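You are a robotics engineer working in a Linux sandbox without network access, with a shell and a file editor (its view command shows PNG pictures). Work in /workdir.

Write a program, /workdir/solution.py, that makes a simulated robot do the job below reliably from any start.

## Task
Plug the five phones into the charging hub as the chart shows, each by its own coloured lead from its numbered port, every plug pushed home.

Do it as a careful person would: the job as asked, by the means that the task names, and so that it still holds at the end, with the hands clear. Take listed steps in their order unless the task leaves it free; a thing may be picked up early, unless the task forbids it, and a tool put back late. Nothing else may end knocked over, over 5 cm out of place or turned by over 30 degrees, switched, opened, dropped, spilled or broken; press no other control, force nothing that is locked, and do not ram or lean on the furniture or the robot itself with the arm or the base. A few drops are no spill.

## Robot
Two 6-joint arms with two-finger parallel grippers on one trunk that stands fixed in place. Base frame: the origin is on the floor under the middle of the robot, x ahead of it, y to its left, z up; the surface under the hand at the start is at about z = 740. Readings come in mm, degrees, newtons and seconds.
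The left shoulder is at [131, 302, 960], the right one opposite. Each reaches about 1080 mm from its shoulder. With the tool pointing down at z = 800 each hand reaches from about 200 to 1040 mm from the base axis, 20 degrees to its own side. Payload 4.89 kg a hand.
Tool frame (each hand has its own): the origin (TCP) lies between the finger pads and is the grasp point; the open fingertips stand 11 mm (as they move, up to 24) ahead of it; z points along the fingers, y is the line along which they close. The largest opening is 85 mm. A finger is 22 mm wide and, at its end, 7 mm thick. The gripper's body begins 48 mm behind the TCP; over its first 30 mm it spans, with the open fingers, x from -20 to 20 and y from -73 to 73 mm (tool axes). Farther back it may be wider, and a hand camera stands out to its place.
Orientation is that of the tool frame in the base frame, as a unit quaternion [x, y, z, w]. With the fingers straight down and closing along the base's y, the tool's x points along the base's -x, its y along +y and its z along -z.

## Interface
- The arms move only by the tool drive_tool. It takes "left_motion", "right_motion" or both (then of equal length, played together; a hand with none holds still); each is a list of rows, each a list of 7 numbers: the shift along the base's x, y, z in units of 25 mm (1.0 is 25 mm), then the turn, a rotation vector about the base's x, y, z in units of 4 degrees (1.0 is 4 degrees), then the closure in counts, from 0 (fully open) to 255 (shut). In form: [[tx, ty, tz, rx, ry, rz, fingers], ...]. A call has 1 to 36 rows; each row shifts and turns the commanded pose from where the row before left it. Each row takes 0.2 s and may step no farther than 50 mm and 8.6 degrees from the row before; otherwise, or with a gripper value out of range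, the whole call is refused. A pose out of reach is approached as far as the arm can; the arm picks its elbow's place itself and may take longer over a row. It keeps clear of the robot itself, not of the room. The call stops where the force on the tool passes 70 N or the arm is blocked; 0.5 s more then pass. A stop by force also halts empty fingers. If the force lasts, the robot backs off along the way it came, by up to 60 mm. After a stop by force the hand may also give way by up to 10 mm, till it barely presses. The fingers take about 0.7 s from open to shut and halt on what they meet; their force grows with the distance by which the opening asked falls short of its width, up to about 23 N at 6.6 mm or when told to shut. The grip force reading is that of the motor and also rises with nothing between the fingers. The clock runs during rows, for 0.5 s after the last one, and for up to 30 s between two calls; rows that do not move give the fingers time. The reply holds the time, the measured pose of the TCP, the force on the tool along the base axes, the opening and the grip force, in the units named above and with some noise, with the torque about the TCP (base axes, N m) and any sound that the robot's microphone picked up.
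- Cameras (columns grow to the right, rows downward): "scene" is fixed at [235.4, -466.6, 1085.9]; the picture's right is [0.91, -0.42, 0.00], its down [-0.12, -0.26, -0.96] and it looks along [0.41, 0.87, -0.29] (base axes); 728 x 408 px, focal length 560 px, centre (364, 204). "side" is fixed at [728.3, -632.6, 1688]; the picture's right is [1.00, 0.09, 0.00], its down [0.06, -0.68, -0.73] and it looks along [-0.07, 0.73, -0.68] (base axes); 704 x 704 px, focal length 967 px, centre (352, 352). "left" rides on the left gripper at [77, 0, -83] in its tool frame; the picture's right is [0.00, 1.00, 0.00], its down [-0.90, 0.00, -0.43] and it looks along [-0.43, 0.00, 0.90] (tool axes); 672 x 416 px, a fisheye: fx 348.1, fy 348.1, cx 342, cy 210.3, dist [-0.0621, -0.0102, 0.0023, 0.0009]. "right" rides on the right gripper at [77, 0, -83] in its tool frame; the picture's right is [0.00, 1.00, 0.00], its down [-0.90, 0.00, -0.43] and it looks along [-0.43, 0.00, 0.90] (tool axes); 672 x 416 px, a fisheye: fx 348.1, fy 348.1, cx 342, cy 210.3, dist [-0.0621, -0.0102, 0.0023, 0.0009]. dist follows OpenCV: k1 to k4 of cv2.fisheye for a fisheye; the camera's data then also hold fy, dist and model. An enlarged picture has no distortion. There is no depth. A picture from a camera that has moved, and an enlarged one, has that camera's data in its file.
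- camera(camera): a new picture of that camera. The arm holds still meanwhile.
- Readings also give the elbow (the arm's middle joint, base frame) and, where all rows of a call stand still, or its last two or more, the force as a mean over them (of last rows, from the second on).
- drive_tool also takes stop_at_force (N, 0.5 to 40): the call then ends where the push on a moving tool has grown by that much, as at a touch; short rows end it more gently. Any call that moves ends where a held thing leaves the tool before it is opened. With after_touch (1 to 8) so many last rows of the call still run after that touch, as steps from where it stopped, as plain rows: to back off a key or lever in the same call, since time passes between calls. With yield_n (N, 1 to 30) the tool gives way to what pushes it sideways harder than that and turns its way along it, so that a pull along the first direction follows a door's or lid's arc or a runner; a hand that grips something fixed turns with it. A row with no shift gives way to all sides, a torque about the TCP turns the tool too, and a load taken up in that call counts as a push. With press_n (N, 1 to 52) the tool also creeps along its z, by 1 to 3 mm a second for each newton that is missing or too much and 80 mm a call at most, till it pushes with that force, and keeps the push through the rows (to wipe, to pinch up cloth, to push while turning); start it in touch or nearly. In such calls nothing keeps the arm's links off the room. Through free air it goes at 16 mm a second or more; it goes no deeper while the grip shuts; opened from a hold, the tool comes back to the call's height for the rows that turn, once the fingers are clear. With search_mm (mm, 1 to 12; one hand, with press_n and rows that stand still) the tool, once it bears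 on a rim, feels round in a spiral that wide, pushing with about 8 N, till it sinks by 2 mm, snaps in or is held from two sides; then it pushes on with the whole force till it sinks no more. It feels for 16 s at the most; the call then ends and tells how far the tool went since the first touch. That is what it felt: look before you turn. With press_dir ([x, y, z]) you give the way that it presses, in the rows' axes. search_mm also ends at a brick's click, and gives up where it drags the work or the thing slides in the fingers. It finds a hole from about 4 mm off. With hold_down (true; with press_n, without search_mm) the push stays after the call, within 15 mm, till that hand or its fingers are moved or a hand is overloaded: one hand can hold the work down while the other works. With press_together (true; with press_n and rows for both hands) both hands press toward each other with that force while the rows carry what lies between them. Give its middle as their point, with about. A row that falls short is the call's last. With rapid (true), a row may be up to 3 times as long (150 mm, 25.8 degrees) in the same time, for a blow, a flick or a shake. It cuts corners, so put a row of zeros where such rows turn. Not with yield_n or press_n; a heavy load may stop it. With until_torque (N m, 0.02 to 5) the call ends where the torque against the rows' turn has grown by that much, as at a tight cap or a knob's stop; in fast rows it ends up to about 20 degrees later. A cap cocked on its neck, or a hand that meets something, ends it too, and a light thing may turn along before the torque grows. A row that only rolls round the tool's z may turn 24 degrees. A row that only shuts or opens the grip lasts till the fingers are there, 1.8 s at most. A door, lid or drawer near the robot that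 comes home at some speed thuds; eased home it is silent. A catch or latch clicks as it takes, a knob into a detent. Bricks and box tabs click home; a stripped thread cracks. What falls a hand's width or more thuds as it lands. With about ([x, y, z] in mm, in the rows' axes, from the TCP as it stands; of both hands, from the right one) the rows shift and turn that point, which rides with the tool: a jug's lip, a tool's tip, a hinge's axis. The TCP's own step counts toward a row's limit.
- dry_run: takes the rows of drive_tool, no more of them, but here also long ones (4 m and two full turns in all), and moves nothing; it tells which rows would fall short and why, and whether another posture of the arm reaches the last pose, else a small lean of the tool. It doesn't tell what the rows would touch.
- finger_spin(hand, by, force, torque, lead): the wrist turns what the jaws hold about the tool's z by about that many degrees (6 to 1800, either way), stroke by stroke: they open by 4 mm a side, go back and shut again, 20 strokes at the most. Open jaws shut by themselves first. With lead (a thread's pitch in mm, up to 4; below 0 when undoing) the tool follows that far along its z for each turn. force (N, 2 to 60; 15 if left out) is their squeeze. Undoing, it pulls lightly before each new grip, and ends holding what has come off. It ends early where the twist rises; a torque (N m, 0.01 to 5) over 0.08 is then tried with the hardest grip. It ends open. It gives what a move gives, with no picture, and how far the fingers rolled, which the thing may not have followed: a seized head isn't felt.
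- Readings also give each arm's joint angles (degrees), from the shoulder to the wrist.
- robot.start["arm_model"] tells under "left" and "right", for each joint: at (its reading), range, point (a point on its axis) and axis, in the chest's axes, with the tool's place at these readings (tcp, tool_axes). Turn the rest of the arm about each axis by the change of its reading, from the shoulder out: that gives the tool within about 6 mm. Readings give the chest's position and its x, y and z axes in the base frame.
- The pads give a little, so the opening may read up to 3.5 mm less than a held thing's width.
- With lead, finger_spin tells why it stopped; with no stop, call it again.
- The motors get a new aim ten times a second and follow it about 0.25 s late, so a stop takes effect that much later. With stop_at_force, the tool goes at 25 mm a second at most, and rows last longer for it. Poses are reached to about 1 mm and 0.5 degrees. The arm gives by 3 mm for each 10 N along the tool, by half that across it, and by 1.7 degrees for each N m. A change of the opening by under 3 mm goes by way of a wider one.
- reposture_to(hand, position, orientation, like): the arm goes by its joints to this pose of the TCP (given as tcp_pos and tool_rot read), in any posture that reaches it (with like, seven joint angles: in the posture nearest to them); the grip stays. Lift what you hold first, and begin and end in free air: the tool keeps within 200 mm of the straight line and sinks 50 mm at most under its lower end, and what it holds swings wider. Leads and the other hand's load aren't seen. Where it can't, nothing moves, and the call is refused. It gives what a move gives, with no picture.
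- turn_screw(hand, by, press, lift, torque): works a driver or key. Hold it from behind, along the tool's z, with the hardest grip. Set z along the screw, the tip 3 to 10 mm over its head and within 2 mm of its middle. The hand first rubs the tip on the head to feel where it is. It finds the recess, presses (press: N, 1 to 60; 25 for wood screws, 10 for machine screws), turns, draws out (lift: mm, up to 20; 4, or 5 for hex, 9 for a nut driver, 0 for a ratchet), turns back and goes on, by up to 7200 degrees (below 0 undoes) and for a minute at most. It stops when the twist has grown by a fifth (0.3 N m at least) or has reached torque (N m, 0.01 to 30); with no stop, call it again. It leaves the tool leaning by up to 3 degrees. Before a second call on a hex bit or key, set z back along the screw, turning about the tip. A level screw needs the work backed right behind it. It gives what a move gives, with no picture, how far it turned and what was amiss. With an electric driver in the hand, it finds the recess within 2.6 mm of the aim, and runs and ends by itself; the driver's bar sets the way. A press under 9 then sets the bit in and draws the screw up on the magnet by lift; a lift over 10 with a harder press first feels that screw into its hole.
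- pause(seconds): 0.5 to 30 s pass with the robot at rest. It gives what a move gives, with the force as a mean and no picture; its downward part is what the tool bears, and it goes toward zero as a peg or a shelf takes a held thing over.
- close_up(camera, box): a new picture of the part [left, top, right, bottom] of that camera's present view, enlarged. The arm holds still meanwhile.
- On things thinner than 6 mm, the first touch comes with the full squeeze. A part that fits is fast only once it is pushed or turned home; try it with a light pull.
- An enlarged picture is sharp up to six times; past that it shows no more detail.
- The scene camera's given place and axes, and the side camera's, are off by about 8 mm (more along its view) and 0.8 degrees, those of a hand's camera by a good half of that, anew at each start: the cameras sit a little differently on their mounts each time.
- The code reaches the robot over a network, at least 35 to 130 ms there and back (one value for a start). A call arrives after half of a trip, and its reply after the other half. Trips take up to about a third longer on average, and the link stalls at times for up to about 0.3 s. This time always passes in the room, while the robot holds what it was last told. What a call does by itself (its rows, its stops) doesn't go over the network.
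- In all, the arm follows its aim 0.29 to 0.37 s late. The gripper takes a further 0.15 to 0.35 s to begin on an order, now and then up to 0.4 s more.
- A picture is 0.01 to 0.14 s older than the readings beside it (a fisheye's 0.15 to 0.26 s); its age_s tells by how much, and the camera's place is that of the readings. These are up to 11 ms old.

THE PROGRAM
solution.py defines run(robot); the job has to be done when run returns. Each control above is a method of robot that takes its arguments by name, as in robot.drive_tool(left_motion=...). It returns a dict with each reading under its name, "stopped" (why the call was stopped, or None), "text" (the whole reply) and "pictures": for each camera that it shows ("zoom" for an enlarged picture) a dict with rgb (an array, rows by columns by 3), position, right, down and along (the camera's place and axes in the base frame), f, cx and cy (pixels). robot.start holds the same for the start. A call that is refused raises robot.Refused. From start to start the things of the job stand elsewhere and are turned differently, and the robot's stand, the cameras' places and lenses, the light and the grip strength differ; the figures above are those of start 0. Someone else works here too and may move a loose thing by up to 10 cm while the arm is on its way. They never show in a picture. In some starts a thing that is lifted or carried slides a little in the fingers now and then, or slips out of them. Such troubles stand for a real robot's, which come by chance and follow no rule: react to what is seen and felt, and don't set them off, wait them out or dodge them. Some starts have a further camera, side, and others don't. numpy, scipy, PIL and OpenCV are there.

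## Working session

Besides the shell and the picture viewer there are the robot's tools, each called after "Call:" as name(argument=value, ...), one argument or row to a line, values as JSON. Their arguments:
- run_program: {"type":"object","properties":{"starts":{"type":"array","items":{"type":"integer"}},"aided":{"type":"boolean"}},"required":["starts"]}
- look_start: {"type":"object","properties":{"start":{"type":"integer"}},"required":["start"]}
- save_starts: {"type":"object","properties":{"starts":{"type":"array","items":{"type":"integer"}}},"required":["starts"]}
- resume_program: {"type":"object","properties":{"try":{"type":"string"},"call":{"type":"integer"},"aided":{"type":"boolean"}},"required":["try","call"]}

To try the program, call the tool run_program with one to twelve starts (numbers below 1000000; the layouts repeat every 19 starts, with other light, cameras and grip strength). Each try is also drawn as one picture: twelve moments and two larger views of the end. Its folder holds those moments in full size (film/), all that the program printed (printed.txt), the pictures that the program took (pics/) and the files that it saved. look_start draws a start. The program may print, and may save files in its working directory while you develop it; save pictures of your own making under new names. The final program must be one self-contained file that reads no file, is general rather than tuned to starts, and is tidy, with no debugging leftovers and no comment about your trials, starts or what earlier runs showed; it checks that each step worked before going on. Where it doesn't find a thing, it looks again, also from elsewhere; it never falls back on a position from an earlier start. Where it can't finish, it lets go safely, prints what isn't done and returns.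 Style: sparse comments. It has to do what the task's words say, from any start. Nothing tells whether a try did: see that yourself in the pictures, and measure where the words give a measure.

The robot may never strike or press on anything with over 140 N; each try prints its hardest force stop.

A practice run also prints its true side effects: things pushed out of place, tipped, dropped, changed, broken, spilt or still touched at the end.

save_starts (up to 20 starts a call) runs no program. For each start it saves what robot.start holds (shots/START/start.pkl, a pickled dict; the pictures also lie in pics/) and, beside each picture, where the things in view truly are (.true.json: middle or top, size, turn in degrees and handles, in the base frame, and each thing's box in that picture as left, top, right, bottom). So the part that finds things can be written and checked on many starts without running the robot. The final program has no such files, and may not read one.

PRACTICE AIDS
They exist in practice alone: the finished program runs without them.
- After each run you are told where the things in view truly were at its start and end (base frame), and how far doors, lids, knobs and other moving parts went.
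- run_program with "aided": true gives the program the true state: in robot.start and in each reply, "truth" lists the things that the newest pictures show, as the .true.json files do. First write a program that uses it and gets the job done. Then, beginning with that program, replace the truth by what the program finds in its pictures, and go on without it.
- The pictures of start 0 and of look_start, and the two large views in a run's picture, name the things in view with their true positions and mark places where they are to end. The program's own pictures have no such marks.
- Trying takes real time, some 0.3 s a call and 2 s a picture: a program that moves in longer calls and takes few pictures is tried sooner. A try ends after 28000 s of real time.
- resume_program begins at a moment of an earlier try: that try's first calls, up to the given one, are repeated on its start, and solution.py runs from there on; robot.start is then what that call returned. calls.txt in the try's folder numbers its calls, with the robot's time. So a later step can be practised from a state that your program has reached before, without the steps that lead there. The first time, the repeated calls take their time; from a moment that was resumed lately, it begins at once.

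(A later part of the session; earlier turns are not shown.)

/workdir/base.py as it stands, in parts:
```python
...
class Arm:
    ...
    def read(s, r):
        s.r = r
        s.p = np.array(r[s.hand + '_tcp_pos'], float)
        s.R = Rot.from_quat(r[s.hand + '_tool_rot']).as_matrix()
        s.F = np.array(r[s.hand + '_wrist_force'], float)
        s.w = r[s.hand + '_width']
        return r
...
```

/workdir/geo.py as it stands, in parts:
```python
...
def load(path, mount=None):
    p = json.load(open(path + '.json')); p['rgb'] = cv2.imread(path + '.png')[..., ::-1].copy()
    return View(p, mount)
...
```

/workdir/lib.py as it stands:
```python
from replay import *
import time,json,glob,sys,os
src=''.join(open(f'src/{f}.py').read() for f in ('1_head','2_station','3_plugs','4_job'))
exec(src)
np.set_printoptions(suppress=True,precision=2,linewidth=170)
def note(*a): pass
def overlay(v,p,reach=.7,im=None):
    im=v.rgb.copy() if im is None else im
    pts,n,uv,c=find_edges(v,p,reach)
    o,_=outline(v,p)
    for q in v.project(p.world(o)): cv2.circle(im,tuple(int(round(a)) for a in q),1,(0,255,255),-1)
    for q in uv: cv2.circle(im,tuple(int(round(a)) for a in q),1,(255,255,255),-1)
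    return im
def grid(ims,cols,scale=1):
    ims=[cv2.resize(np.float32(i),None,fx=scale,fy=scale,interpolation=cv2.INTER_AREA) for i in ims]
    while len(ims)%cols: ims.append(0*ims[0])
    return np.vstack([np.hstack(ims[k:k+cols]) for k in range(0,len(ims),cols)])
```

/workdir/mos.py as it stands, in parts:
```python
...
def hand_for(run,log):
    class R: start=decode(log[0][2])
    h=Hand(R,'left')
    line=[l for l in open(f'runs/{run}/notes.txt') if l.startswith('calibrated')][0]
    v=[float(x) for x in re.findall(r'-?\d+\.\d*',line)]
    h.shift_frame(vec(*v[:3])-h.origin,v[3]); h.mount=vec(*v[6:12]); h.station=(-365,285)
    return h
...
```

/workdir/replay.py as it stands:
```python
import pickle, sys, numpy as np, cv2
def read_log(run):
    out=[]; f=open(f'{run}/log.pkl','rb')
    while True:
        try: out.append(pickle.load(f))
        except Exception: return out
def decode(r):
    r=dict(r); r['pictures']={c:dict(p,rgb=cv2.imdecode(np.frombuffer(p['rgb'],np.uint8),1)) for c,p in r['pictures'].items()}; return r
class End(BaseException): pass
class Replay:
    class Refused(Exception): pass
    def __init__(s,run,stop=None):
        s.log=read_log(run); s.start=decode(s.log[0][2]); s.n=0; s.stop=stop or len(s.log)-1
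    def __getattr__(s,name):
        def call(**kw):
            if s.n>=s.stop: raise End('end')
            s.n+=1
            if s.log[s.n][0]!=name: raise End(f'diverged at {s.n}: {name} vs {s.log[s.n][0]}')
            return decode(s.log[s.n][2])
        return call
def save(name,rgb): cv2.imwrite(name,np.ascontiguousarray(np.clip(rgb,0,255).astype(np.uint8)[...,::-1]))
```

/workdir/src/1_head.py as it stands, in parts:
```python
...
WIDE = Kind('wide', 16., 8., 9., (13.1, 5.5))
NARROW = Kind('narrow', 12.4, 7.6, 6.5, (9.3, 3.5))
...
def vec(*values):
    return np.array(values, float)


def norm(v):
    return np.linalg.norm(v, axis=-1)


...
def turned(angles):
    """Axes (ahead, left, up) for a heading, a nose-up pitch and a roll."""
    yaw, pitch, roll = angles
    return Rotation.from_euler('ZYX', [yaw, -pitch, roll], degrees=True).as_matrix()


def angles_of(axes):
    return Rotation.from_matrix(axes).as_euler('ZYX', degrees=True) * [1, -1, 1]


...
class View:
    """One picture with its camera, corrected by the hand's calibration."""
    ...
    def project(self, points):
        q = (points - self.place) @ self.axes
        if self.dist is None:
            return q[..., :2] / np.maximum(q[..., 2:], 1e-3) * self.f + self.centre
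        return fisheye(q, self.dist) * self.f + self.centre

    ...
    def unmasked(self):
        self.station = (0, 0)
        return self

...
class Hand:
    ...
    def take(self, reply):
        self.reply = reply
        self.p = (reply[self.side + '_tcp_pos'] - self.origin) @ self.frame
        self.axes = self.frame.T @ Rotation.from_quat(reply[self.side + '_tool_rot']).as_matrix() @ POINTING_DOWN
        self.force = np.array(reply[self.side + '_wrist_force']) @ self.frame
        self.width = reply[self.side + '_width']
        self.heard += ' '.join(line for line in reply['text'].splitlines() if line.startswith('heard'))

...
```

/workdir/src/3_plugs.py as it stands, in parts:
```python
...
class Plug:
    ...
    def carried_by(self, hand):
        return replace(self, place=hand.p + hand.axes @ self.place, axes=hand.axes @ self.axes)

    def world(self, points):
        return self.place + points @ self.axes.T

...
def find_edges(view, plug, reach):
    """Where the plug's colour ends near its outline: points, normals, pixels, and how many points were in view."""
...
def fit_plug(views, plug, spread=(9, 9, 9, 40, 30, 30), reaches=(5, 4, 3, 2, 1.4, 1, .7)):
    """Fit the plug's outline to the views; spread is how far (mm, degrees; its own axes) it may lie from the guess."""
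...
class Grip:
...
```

View /workdir/v/a.png

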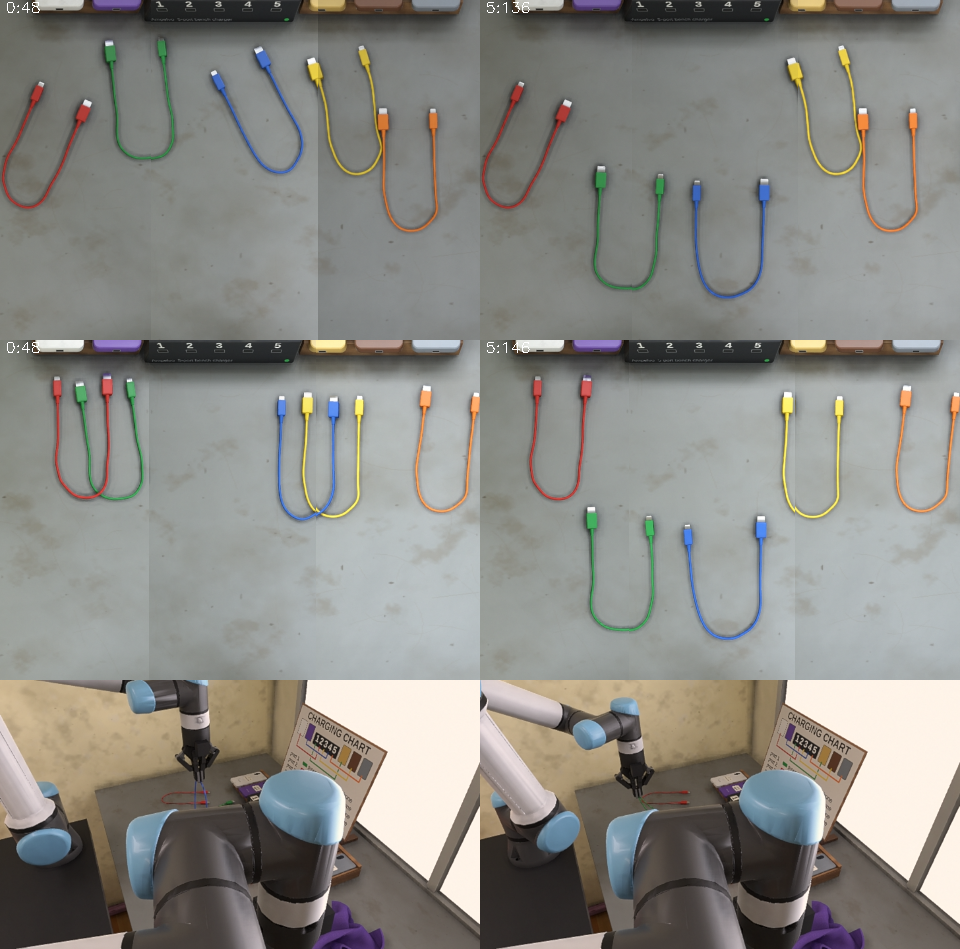

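```bash
cd /workdir && cat > nv.py <<'E'
import re,sys
def brief(run,full=False):
    t=open(f'runs/{run}/notes.txt').read()
    t=re.sub(r'stopped in row \d+ \(left hand\): the force on the tool changed.*','F',t)
    t=t.replace('np.float64','').replace("'",'').replace('heard: ','')
    t=re.sub(r'(-?\d+\.\d*)(e-\d+)?',lambda m:('%.1f'%float(m.group(0))).replace('.0','').replace('-0','0') if abs(float(m.group(0)))<.05 else ('%.1f'%float(m.group(0))).removesuffix('.0'),t)
    t=re.sub(r'[ ]+',' ',t).replace('[ ','[').replace(' ]',']').replace('Grip(place=array(','').replace('), angles=',' ').replace('(','').replace(')','').replace(',','')
    out=[]
    for l in t.split('\n'):
        if l.startswith(' '): out[-1].append(l.strip())
        elif l: out.append([l])
    return out
if __name__=='__main__':
    keep=sys.argv[1].split(',')
    for run in sys.argv[2:]:
        print('==',run)
        for b in brief(run):
            if b[0].startswith(('hub','calib','plan','survey')) and 'ALL' not in keep: continue
            print(b[0],'|','; '.join(l for l in b[1:] if keep[0] in('all','ALL') or l.startswith(tuple(keep))))
E
python3 nv.py not,held,pushed,failed,lay,home 008_start15 008_start18 008_start11 | grep -v '| $' | cut -c1-420
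```

```text
== 008_start15
take blue [-118 25 5] t 45.9 call 29 | held [0.7 -0.1 -20.8] [0.1 -2 0] 1 w 12.3; held [1.5 -0.1 -20.8] [0.2 -2.6 0] 1 w 12.3; pushed: short -1.3 [-13 -0.3 20.3] [-1.2 0.5 0] snap F; home? [1 0 -0.1] [-0.2 0.1 -0.1] 0.8
take blue [-96 -36 5] t 87.8 call 56 | held [2.1 -0.4 -21.1] [0 -1.5 0.1] 1 w 15.7; held [1.6 -0.1 -21.2] [-0.2 -1.1 0.1] 1 w 15.7; pushed: short -0.3 [-13.8 0.2 21.3] [-2 0.2 -0.8] snap F; home? [0.7 -0.1 -0.1] [-0.1 0 0.2] 0.9
take yellow [-98 -196 5] t 130.6 call 82 | held [1.4 -0.1 -20.6] [0.1 -2.9 0] 0.9 w 12.4; held [1.4 -0.1 -20.7] [0.1 -2.7 0] 1 w 12.4; pushed: short -0.9 [-13.5 -0.2 20.1] [-2.3 0.5 0.4] snap F; home? [0.9 -0.2 -0.1] [0 0 0] 0.7
take yellow [-92 -113 5] t 170 call 107 | held [0.5 -0.1 -21.3] [0.2 -0.5 0] 0.9 w 16; held [0.8 -0.2 -21.3] [0.2 0.5 -0.1] 1 w 16; pushed: short -0.5 [-12.1 -0.1 21.3] [-1.3 1.2 1.2] snap F; home? [0.3 -0.2 -0.1] [0.2 -0.3 0.1] 0.9
take orange [-152 -234 5] t 215.9 call 138 | held [1.8 -0.1 -20.8] [0.2 -2.5 0] 0.7 w 12.4; held [2.1 0.1 -20.9] [0.2 -2.7 0] 1 w 12.4; pushed: short -1.1 [-14 -0.4 20.4] [-1.9 -0.4 0] snap F; home? [0.8 -0.5 -0.1] [0 -0.3 0] 0.7
take orange [-109 -119 5] t 256.8 call 163 | lay down [-80 -108.6 0]
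take orange [-90 -112 5] t 296.7 call 185 | held [1.1 0.1 -20.9] [0 0.7 0] 1 w 16.1; held [1.3 -0.1 -20.9] [0.2 0.8 0] 1 w 16.1; pushed: short -0.8 [-12.1 0.1 21] [0.1 -0.6 -0.3] snap F; home? [0.7 0.3 -0.1] [0.1 -0.1 0] 1
take green [-70 83 5] t 342.1 call 215 | held [1.4 -0.2 -21.6] [0.2 -1.3 0] 1 w 12.5; held [0.7 0.2 -21.6] [0 0.1 0] 1 w 12.5; pushed: short -1.2 [-11.4 -0.3 20.8] [-1.9 0.3 -0.1] snap F; home? [0.7 -0.4 -0.1] [0.1 0.1 0] 0.7
take green [-44 65 5] t 382.9 call 240 | held [3.1 0.1 -20.5] [0.1 -0.1 -0.1] 1 w 16; held [3 0 -20.6] [0.3 0.2 -0.1] 0.9 w 16; pushed: short -0.4 [-14.5 -0.1 20.9] [-0.6 0.1 -1.1] snap F; home? [1 -0.2 -0.2] [0.1 -0.3 0.1] 0.9
take red [-64 316 5] t 423.8 call 267 | held [0.7 0.2 -21.2] [0.1 -2.5 0] 1 w 12.7; held [0.4 -0.2 -21.2] [0.2 -2.9 0] 0.6 w 12.7; pushed: short -0.8 [-12.7 0 20.6] [-0.6 -1.5 -1.2] snap F; home? [1.1 0.1 0] [0.1 0.3 0] 0.8
take red [-34 245 5] t 466.4 call 294 | lay down [-108.8 241.3 0]
take red [-49 243 5] t 501.4 call 316 | lay down [-81.5 241.7 0]
take red [-81 242 5] t 536.7 call 339 | lay down [-91.5 242.2 0]
take red [-89 244 5] t 571.8 call 361 | lay down [-91.5 243.1 0]
take red [-91 244 5] t 607.5 call 384 | lay down [-91.5 241.8 0]
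take red [-90 242 5] t 643.5 call 407 | lay down [-101.5 241.2 0]
take red [-100 242 5] t 679.4 call 430 | lay down [-111.5 240.4 0]
take red [-111 240 5] t 714.2 call 452 | lay down [-111.5 240.6 0]
take red [-110 240 5] t 749.1 call 474 | lay down [-111.5 239.7 0]
take red [-111 241 5] t 784.4 call 497 | lay down [-121.5 240.4 0]
take red [-120 243 5] t 819.8 call 520 | lay down [-131.5 241.2 0]
take red [-126 243 5] t 853.7 call 542 | lay down [-131.5 241.8 0]
== 008_start18
take orange [-77 -309 5] t 46.8 call 29 | held [1.2 0.2 -21] [0 -0.6 0] 0.9 w 16.1; held [0.7 0.5 -21.1] [0.1 -0.4 0] 0.9 w 16.1; pushed: short -0.2 [-12.5 -0.7 21.4] [-2.4 0 -0.4] snap F; home? [0.5 -0.5 0] [-0.1 0.1 0] 0.9
take orange [-79 -313 5] t 93 call 56 | held [1.2 0.2 -20.2] [-0.1 -1.6 0] 0.9 w 12.4; held [0.8 0.3 -20.2] [-0.2 -2.2 0] 1 w 12.4; pushed: short -0.6 [-12.9 0.1 20.2] [-3 -1.7 0.7] snap F; home? [1.3 0.9 0] [-0.4 0 0] 0.7
take blue [-39 34 5] t 145.3 call 89 | held [1.2 0.3 -20.8] [-0.1 -2.7 0] 0.9 w 12.3; held [1.4 0.4 -20.8] [-0.2 -3.2 0] 0.9 w 12.3; pushed: short -0.8 [-13.6 -0.6 20.5] [-1.6 -0.7 -0.1] snap F; home? [0.6 -0.2 -0.1] [0 -0.3 0] 0.8
take blue [-42 -38 5] t 188 call 117 | held [1.7 0.4 -20.6] [-0.1 -1.8 0.1] 0.9 w 16; held [1.8 0.4 -20.7] [-0.1 -1.7 0.1] 0.9 w 16; pushed: short -0.5 [-14 -0.4 20.6] [-2 0.2 1.9] snap F; home? [0.6 -0.1 0] [-0.2 0.4 0.1] 0.9
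take yellow [-32 -203 5] t 231.7 call 146 | held [4.4 -0.1 -20.6] [-0.1 8 0] 0.4 w 12.5
take green [-107 36 5] t 263 call 166 | lay down [-216.3 5.5 0]
take red [-56 247 5] t 301.1 call 189 | held [1.4 0.3 -20.6] [-0.1 -1.8 0] 0.9 w 12.5; held [1.2 0.7 -20.6] [-0.2 -2.2 -0.1] 0.9 w 12.5; pushed: short -0.9 [-13 -0.5 20.1] [-2.4 0.2 -0.4] snap F; home? [0.5 -0.1 0] [-0.1 0.1 0] 0.8
take yellow [-33 -203 5] t 377.7 call 239 | held [4 0.1 -20.5] [-0.1 7.5 0] 0.4 w 12.4
take yellow [-33 -203 5] t 465.5 call 296 | held [5.4 0.2 -20.9] [-0.2 8.2 0.1] 0.4 w 12.5
take green [-174 -9 5] t 495 call 316 | held [1.8 0.2 -21.6] [-0.1 -2.7 0] 0.9 w 12.2; held [1.2 0.3 -21.6] [-0.1 -2.1 -0.1] 1 w 12.2; pushed: short -0.7 [-13.2 -0.8 21.3] [-2.6 0.8 0] snap F; home? [1.2 -0.4 0] [0.1 0 0] 0.6
take green [-104 31 5] t 538.1 call 343 | held [2.4 0 -21.5] [0.1 -1.7 0] 0.9 w 16; held [2 0.4 -21.5] [0.1 -1.2 0] 0.9 w 16; pushed: short -0.5 [-14 -0.2 21.4] [-1.7 1.8 -0.2] snap F; home? [0.8 0 -0.1] [0 -0.3 0.2] 0.9
take yellow [-32 -203 5] t 615.9 call 393 | lay down [-89 -204.7 0]
take yellow [-80 -206 5] t 685.6 call 439 | held [1.8 0.5 -21.6] [-0.2 -1.8 0] 0.9 w 12.3; held [1.7 0.4 -21.5] [-0.1 -1.7 -0.1] 0.9 w 12.3; pushed: short -0.8 [-13.5 -0.2 20.8] [-2.5 1 -0.2] snap F; home? [0.8 -0.2 0] [0.1 0 0] 0.8
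take yellow [-54 -130 5] t 725.8 call 466 | held [3.2 0.1 -24.1] [0 -0.2 -0.1] 0.8 w 16; held [3.1 0.3 -24] [-0.1 2.6 -0.1] 1 w 16; pushed: short -0.4 [-13.6 -0.4 24.3] [-1.6 0.7 -0.5] snap F; home? [0.8 0 0] [0 0.1 0.1] 0.9
take red [-31 175 5] t 770.1 call 493 | lay down [-148.4 240.3 0]
take red [-113 241 5] t 805.3 call 516 | lay down [-121.5 244.6 0]
take red [-118 245 5] t 842.8 call 538 | lay down [-131.5 247.2 0]
== 008_start11
take yellow [-101 -183 5] t 68.1 call 45 | held [1.4 0.2 -21] [-0.1 -1.8 0] 0.7 w 12.6; held [0.8 -0.3 -21] [0.1 -2.9 0.1] 0.9 w 12.6; pushed: short -0.7 [-13.1 -0.3 20.6] [-0.2 0.7 -1] snap F; home? [0.6 -0.1 0] [0.1 0.1 0] 0.7
take yellow [-35 -103 5] t 107.7 call 70 | held [0.9 -0.2 -21.1] [0 -0.6 0] 0.7 w 15.9; held [1.1 0 -21.1] [-0.1 -0.8 0] 0.9 w 15.9; pushed: short -0.2 [-13.1 -0.6 21.1] [-0.6 0.9 0] snap F; home? [0.3 -0.5 0] [0.1 0.1 0] 0.9
take orange [-98 -366 5] t 149.4 call 97 | held [0.5 0.3 -20.6] [0.1 -3.4 0.1] 0.8 w 12.6; held [0.6 -0.1 -20.6] [0.2 -4.9 0.1] 0.9 w 12.6; pushed: short -0.3 [-13.9 -0.5 19.5] [-1.4 -0.5 0.7] snap F; home? [-0.1 -0.3 0] [0.3 0.2 0] 0.7
take orange [-56 -302 5] t 192.5 call 124 | held [4.3 0.5 -23.9] [0 4.8 0] 0.5 w 15.9
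take green [-33 158 5] t 255.7 call 163 | held [1.8 0.1 -21.3] [-0.1 0.1 -0.1] 0.7 w 16.1; held [2 -0.1 -21.4] [-0.1 0.2 -0.1] 0.6 w 16.1; pushed: short -0.1 [-13.7 -0.2 21.8] [-1.2 1 0.2] snap F; home? [0.3 -0.6 -0.1] [-0.1 -0.4 0.1] 0.9
take green [-55 83 5] t 297.8 call 192 | not located
take green [-55 83 5] t 316.8 call 204 | not located
take blue [-105 33 5] t 335.6 call 216 | held [0.8 -0.7 -20.8] [0.2 -2 0] 1 w 11.9; held [0.4 -0.5 -20.9] [0.2 -5.8 0] 0.9 w 11.9; pushed: short -0.4 [-14 -0.1 20] [-1.6 0.2 -1.5] snap F; home? [0.3 -0.1 -0.1] [0.4 -0.5 0] 0.8
take blue [-40 33 5] t 396.9 call 254 | lay down [-166.1 20.8 0]
take orange [-31 -302 5] t 433.5 call 276 | lay down [-95 -298.3 0]
take green [-54 83 5] t 542.9 call 343 | lay down [-90 192.1 0]
take red [-124 77 5] t 581.8 call 368 | held [1.8 -0.1 -20.4] [-0.1 -0.7 0] 1 w 16; held [1.8 -0.1 -20.4] [-0.2 -0.6 0] 0.9 w 16; pushed: short -0.5 [-13.6 -0.3 20.2] [-2.1 0.5 1] snap F; home? [0.5 -0.4 0] [0.1 0.2 -0.1] 0.9
take red [-97 162 5] t 622.7 call 394 | lay down [-218.7 87.5 0]
take red [-133 104 5] t 660.9 call 416 | held [0.8 -0.1 -21.1] [0.1 -1.3 0] 0.9 w 12.4; held [0.9 -0.3 -21.1] [0.3 -1.5 0] 1 w 12.4; pushed: short -0.8 [-12.5 0.3 20.9] [-1.2 -1.1 0] snap F; home? [0.7 0.5 -0.1] [0 0 0] 0.8
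take orange [-76 -294 5] t 701.6 call 442 | held [0.2 0 -20.8] [0.1 -0.8 -0.1] 0.9 w 16.1; held [0 0 -20.8] [0 1.4 -0.1] 1 w 16.1; pushed: short 0.1 [-11.6 -0.2 21.2] [-0.3 0 -1.5] snap F; home? [0.4 -0.2 0] [0.2 0 0] 0.8
take green [-32 127 5] t 744.1 call 470 | not located
take green [-32 127 5] t 790.5 call 500 | not located
```

```bash
cd /workdir && cat > t5.py <<'E'
from mos import *
import lib
from nv import brief
# in-hand pictures right after the grip, on the table
data=[]
for run in ('008_start0','008_start15','008_start7','008_start3'):
    log=read_log('runs/'+run); h=hand_for(run,log)
    notes=[b for b in brief(run) if b[0].startswith('take')]
    for b in notes:
        loc=[l for l in b if l.startswith('located')]; gs=[l for l in b if l.startswith('guess')]
        if not gs: continue
        g=[float(x) for x in re.findall(r'-?\d+\.?\d*',gs[0])]; k0=int(b[0].split()[-1]); n=0
        for k in range(k0+1,k0+30):
            if log[k][0]=='drive_tool': h.take(log[k][2])
            elif log[k][0]=='close_up':
                n+=1
                if n==4: break
        if h.p[0]>-50 or h.p[2]>26: continue
        v=View(decode(log[k][2])['pictures']['zoom'],h).unmasked()
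        p=Plug(b[0].split()[1],WIDE if 'wide' in loc[0] else NARROW,vec(*g[:3]),h.axes.T@turned((angles_of(h.axes)[0],0,0)),gripped=True).carried_by(h)
        p=fit_plug([v],p,(4,1,.05,1,.05,1),(3,1.4,1,.7,.7))
        pts,nn,uv,c=find_edges(v,p,.7); e=((uv-v.project(p.world(pts)))*nn).sum(1)*norm(p.place-v.place)/v.f
        w=p.kind.width/2
        r=[np.median(e[m]) if m.any() else np.nan for m in (pts[:,0]>10,(pts[:,0]<-10.5)&(pts[:,0]>-12.01)&(abs(pts[:,1])<w-1.8),(pts[:,0]<-10)&(pts[:,0]>-12.01)&(abs(pts[:,1])>w-.6),(pts[:,0]<-12.5)&(pts[:,0]>-17),pts[:,0]<-17)]
        data.append((p.kind.name,p.colour,np.array(r)))
for kd in('wide','narrow'): 
    a=np.array([r for k,c,r in data if k==kd]); print(kd,len(a),'front rear corner boot1 boot2',np.nanmean(a,0),np.nanstd(a,0))
E
python3 t5.py
```

```text
wide 14 front rear corner boot1 boot2 [-0.03 -0.04  0.    0.04  0.02] [0.03 0.08 0.21 0.02 0.02]
narrow 18 front rear corner boot1 boot2 [-0.05 -0.28 -0.25  0.02  0.  ] [0.01 0.1  0.12 0.02 0.02]
```

```bash
cd /workdir && grep -h -A12 '"narrow red plug"' shots/0/pics/000_left.true.json | tr -d ' \n' | cut -c1-300; echo; python3 -c "
import json
for t in json.load(open('shots/0/pics/000_left.true.json')):
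    if 'red' in t['name']: print(t)"; for h in "12.4, 7.0" "12.4, 6.8"; do sed -i "s/^NARROW = Kind('narrow', [0-9.]*, [0-9.]*,/NARROW = Kind('narrow', $h,/" src/1_head.py; sed -i 's/vec(\*g\[:3\]),/vec(*g[:3])-(0 if "wide" in loc[0] else 3.8-NARROW.height\/2)*Z,/' t5.py; python3 t5.py | tail -1; done
```

```text
{"time_s":0.0,"things":[{"name":"redcharginglead","centre":[545.0,560.0,742.0],"corners":[[488.0,577.0,742.0],[487.0,531.0,742.0],[628.0,529.0,744.0],[622.0,605.0,744.0]],"top_z":745.0,"box":[362,144,422,246]},{"name":"wideredplug","centre":[648.0,531.0,744.0],"size":[16.0,8.0,44.0],"yaw":-85.0,"til

narrow 18 front rear corner boot1 boot2 [ 0.01  0.1  -0.08  0.05  0.03] [0.03 0.08 0.1  0.02 0.01]
narrow 18 front rear corner boot1 boot2 [ 0.05  0.21 -0.06  0.06  0.04] [0.03 0.09 0.09 0.02 0.02]Traceback (most recent call last):
  File "<string>", line 4, in <module>
    if 'red' in t['name']: print(t)
                ~^^^^^^^^
TypeError: string indices must be integers, not 'str'
```

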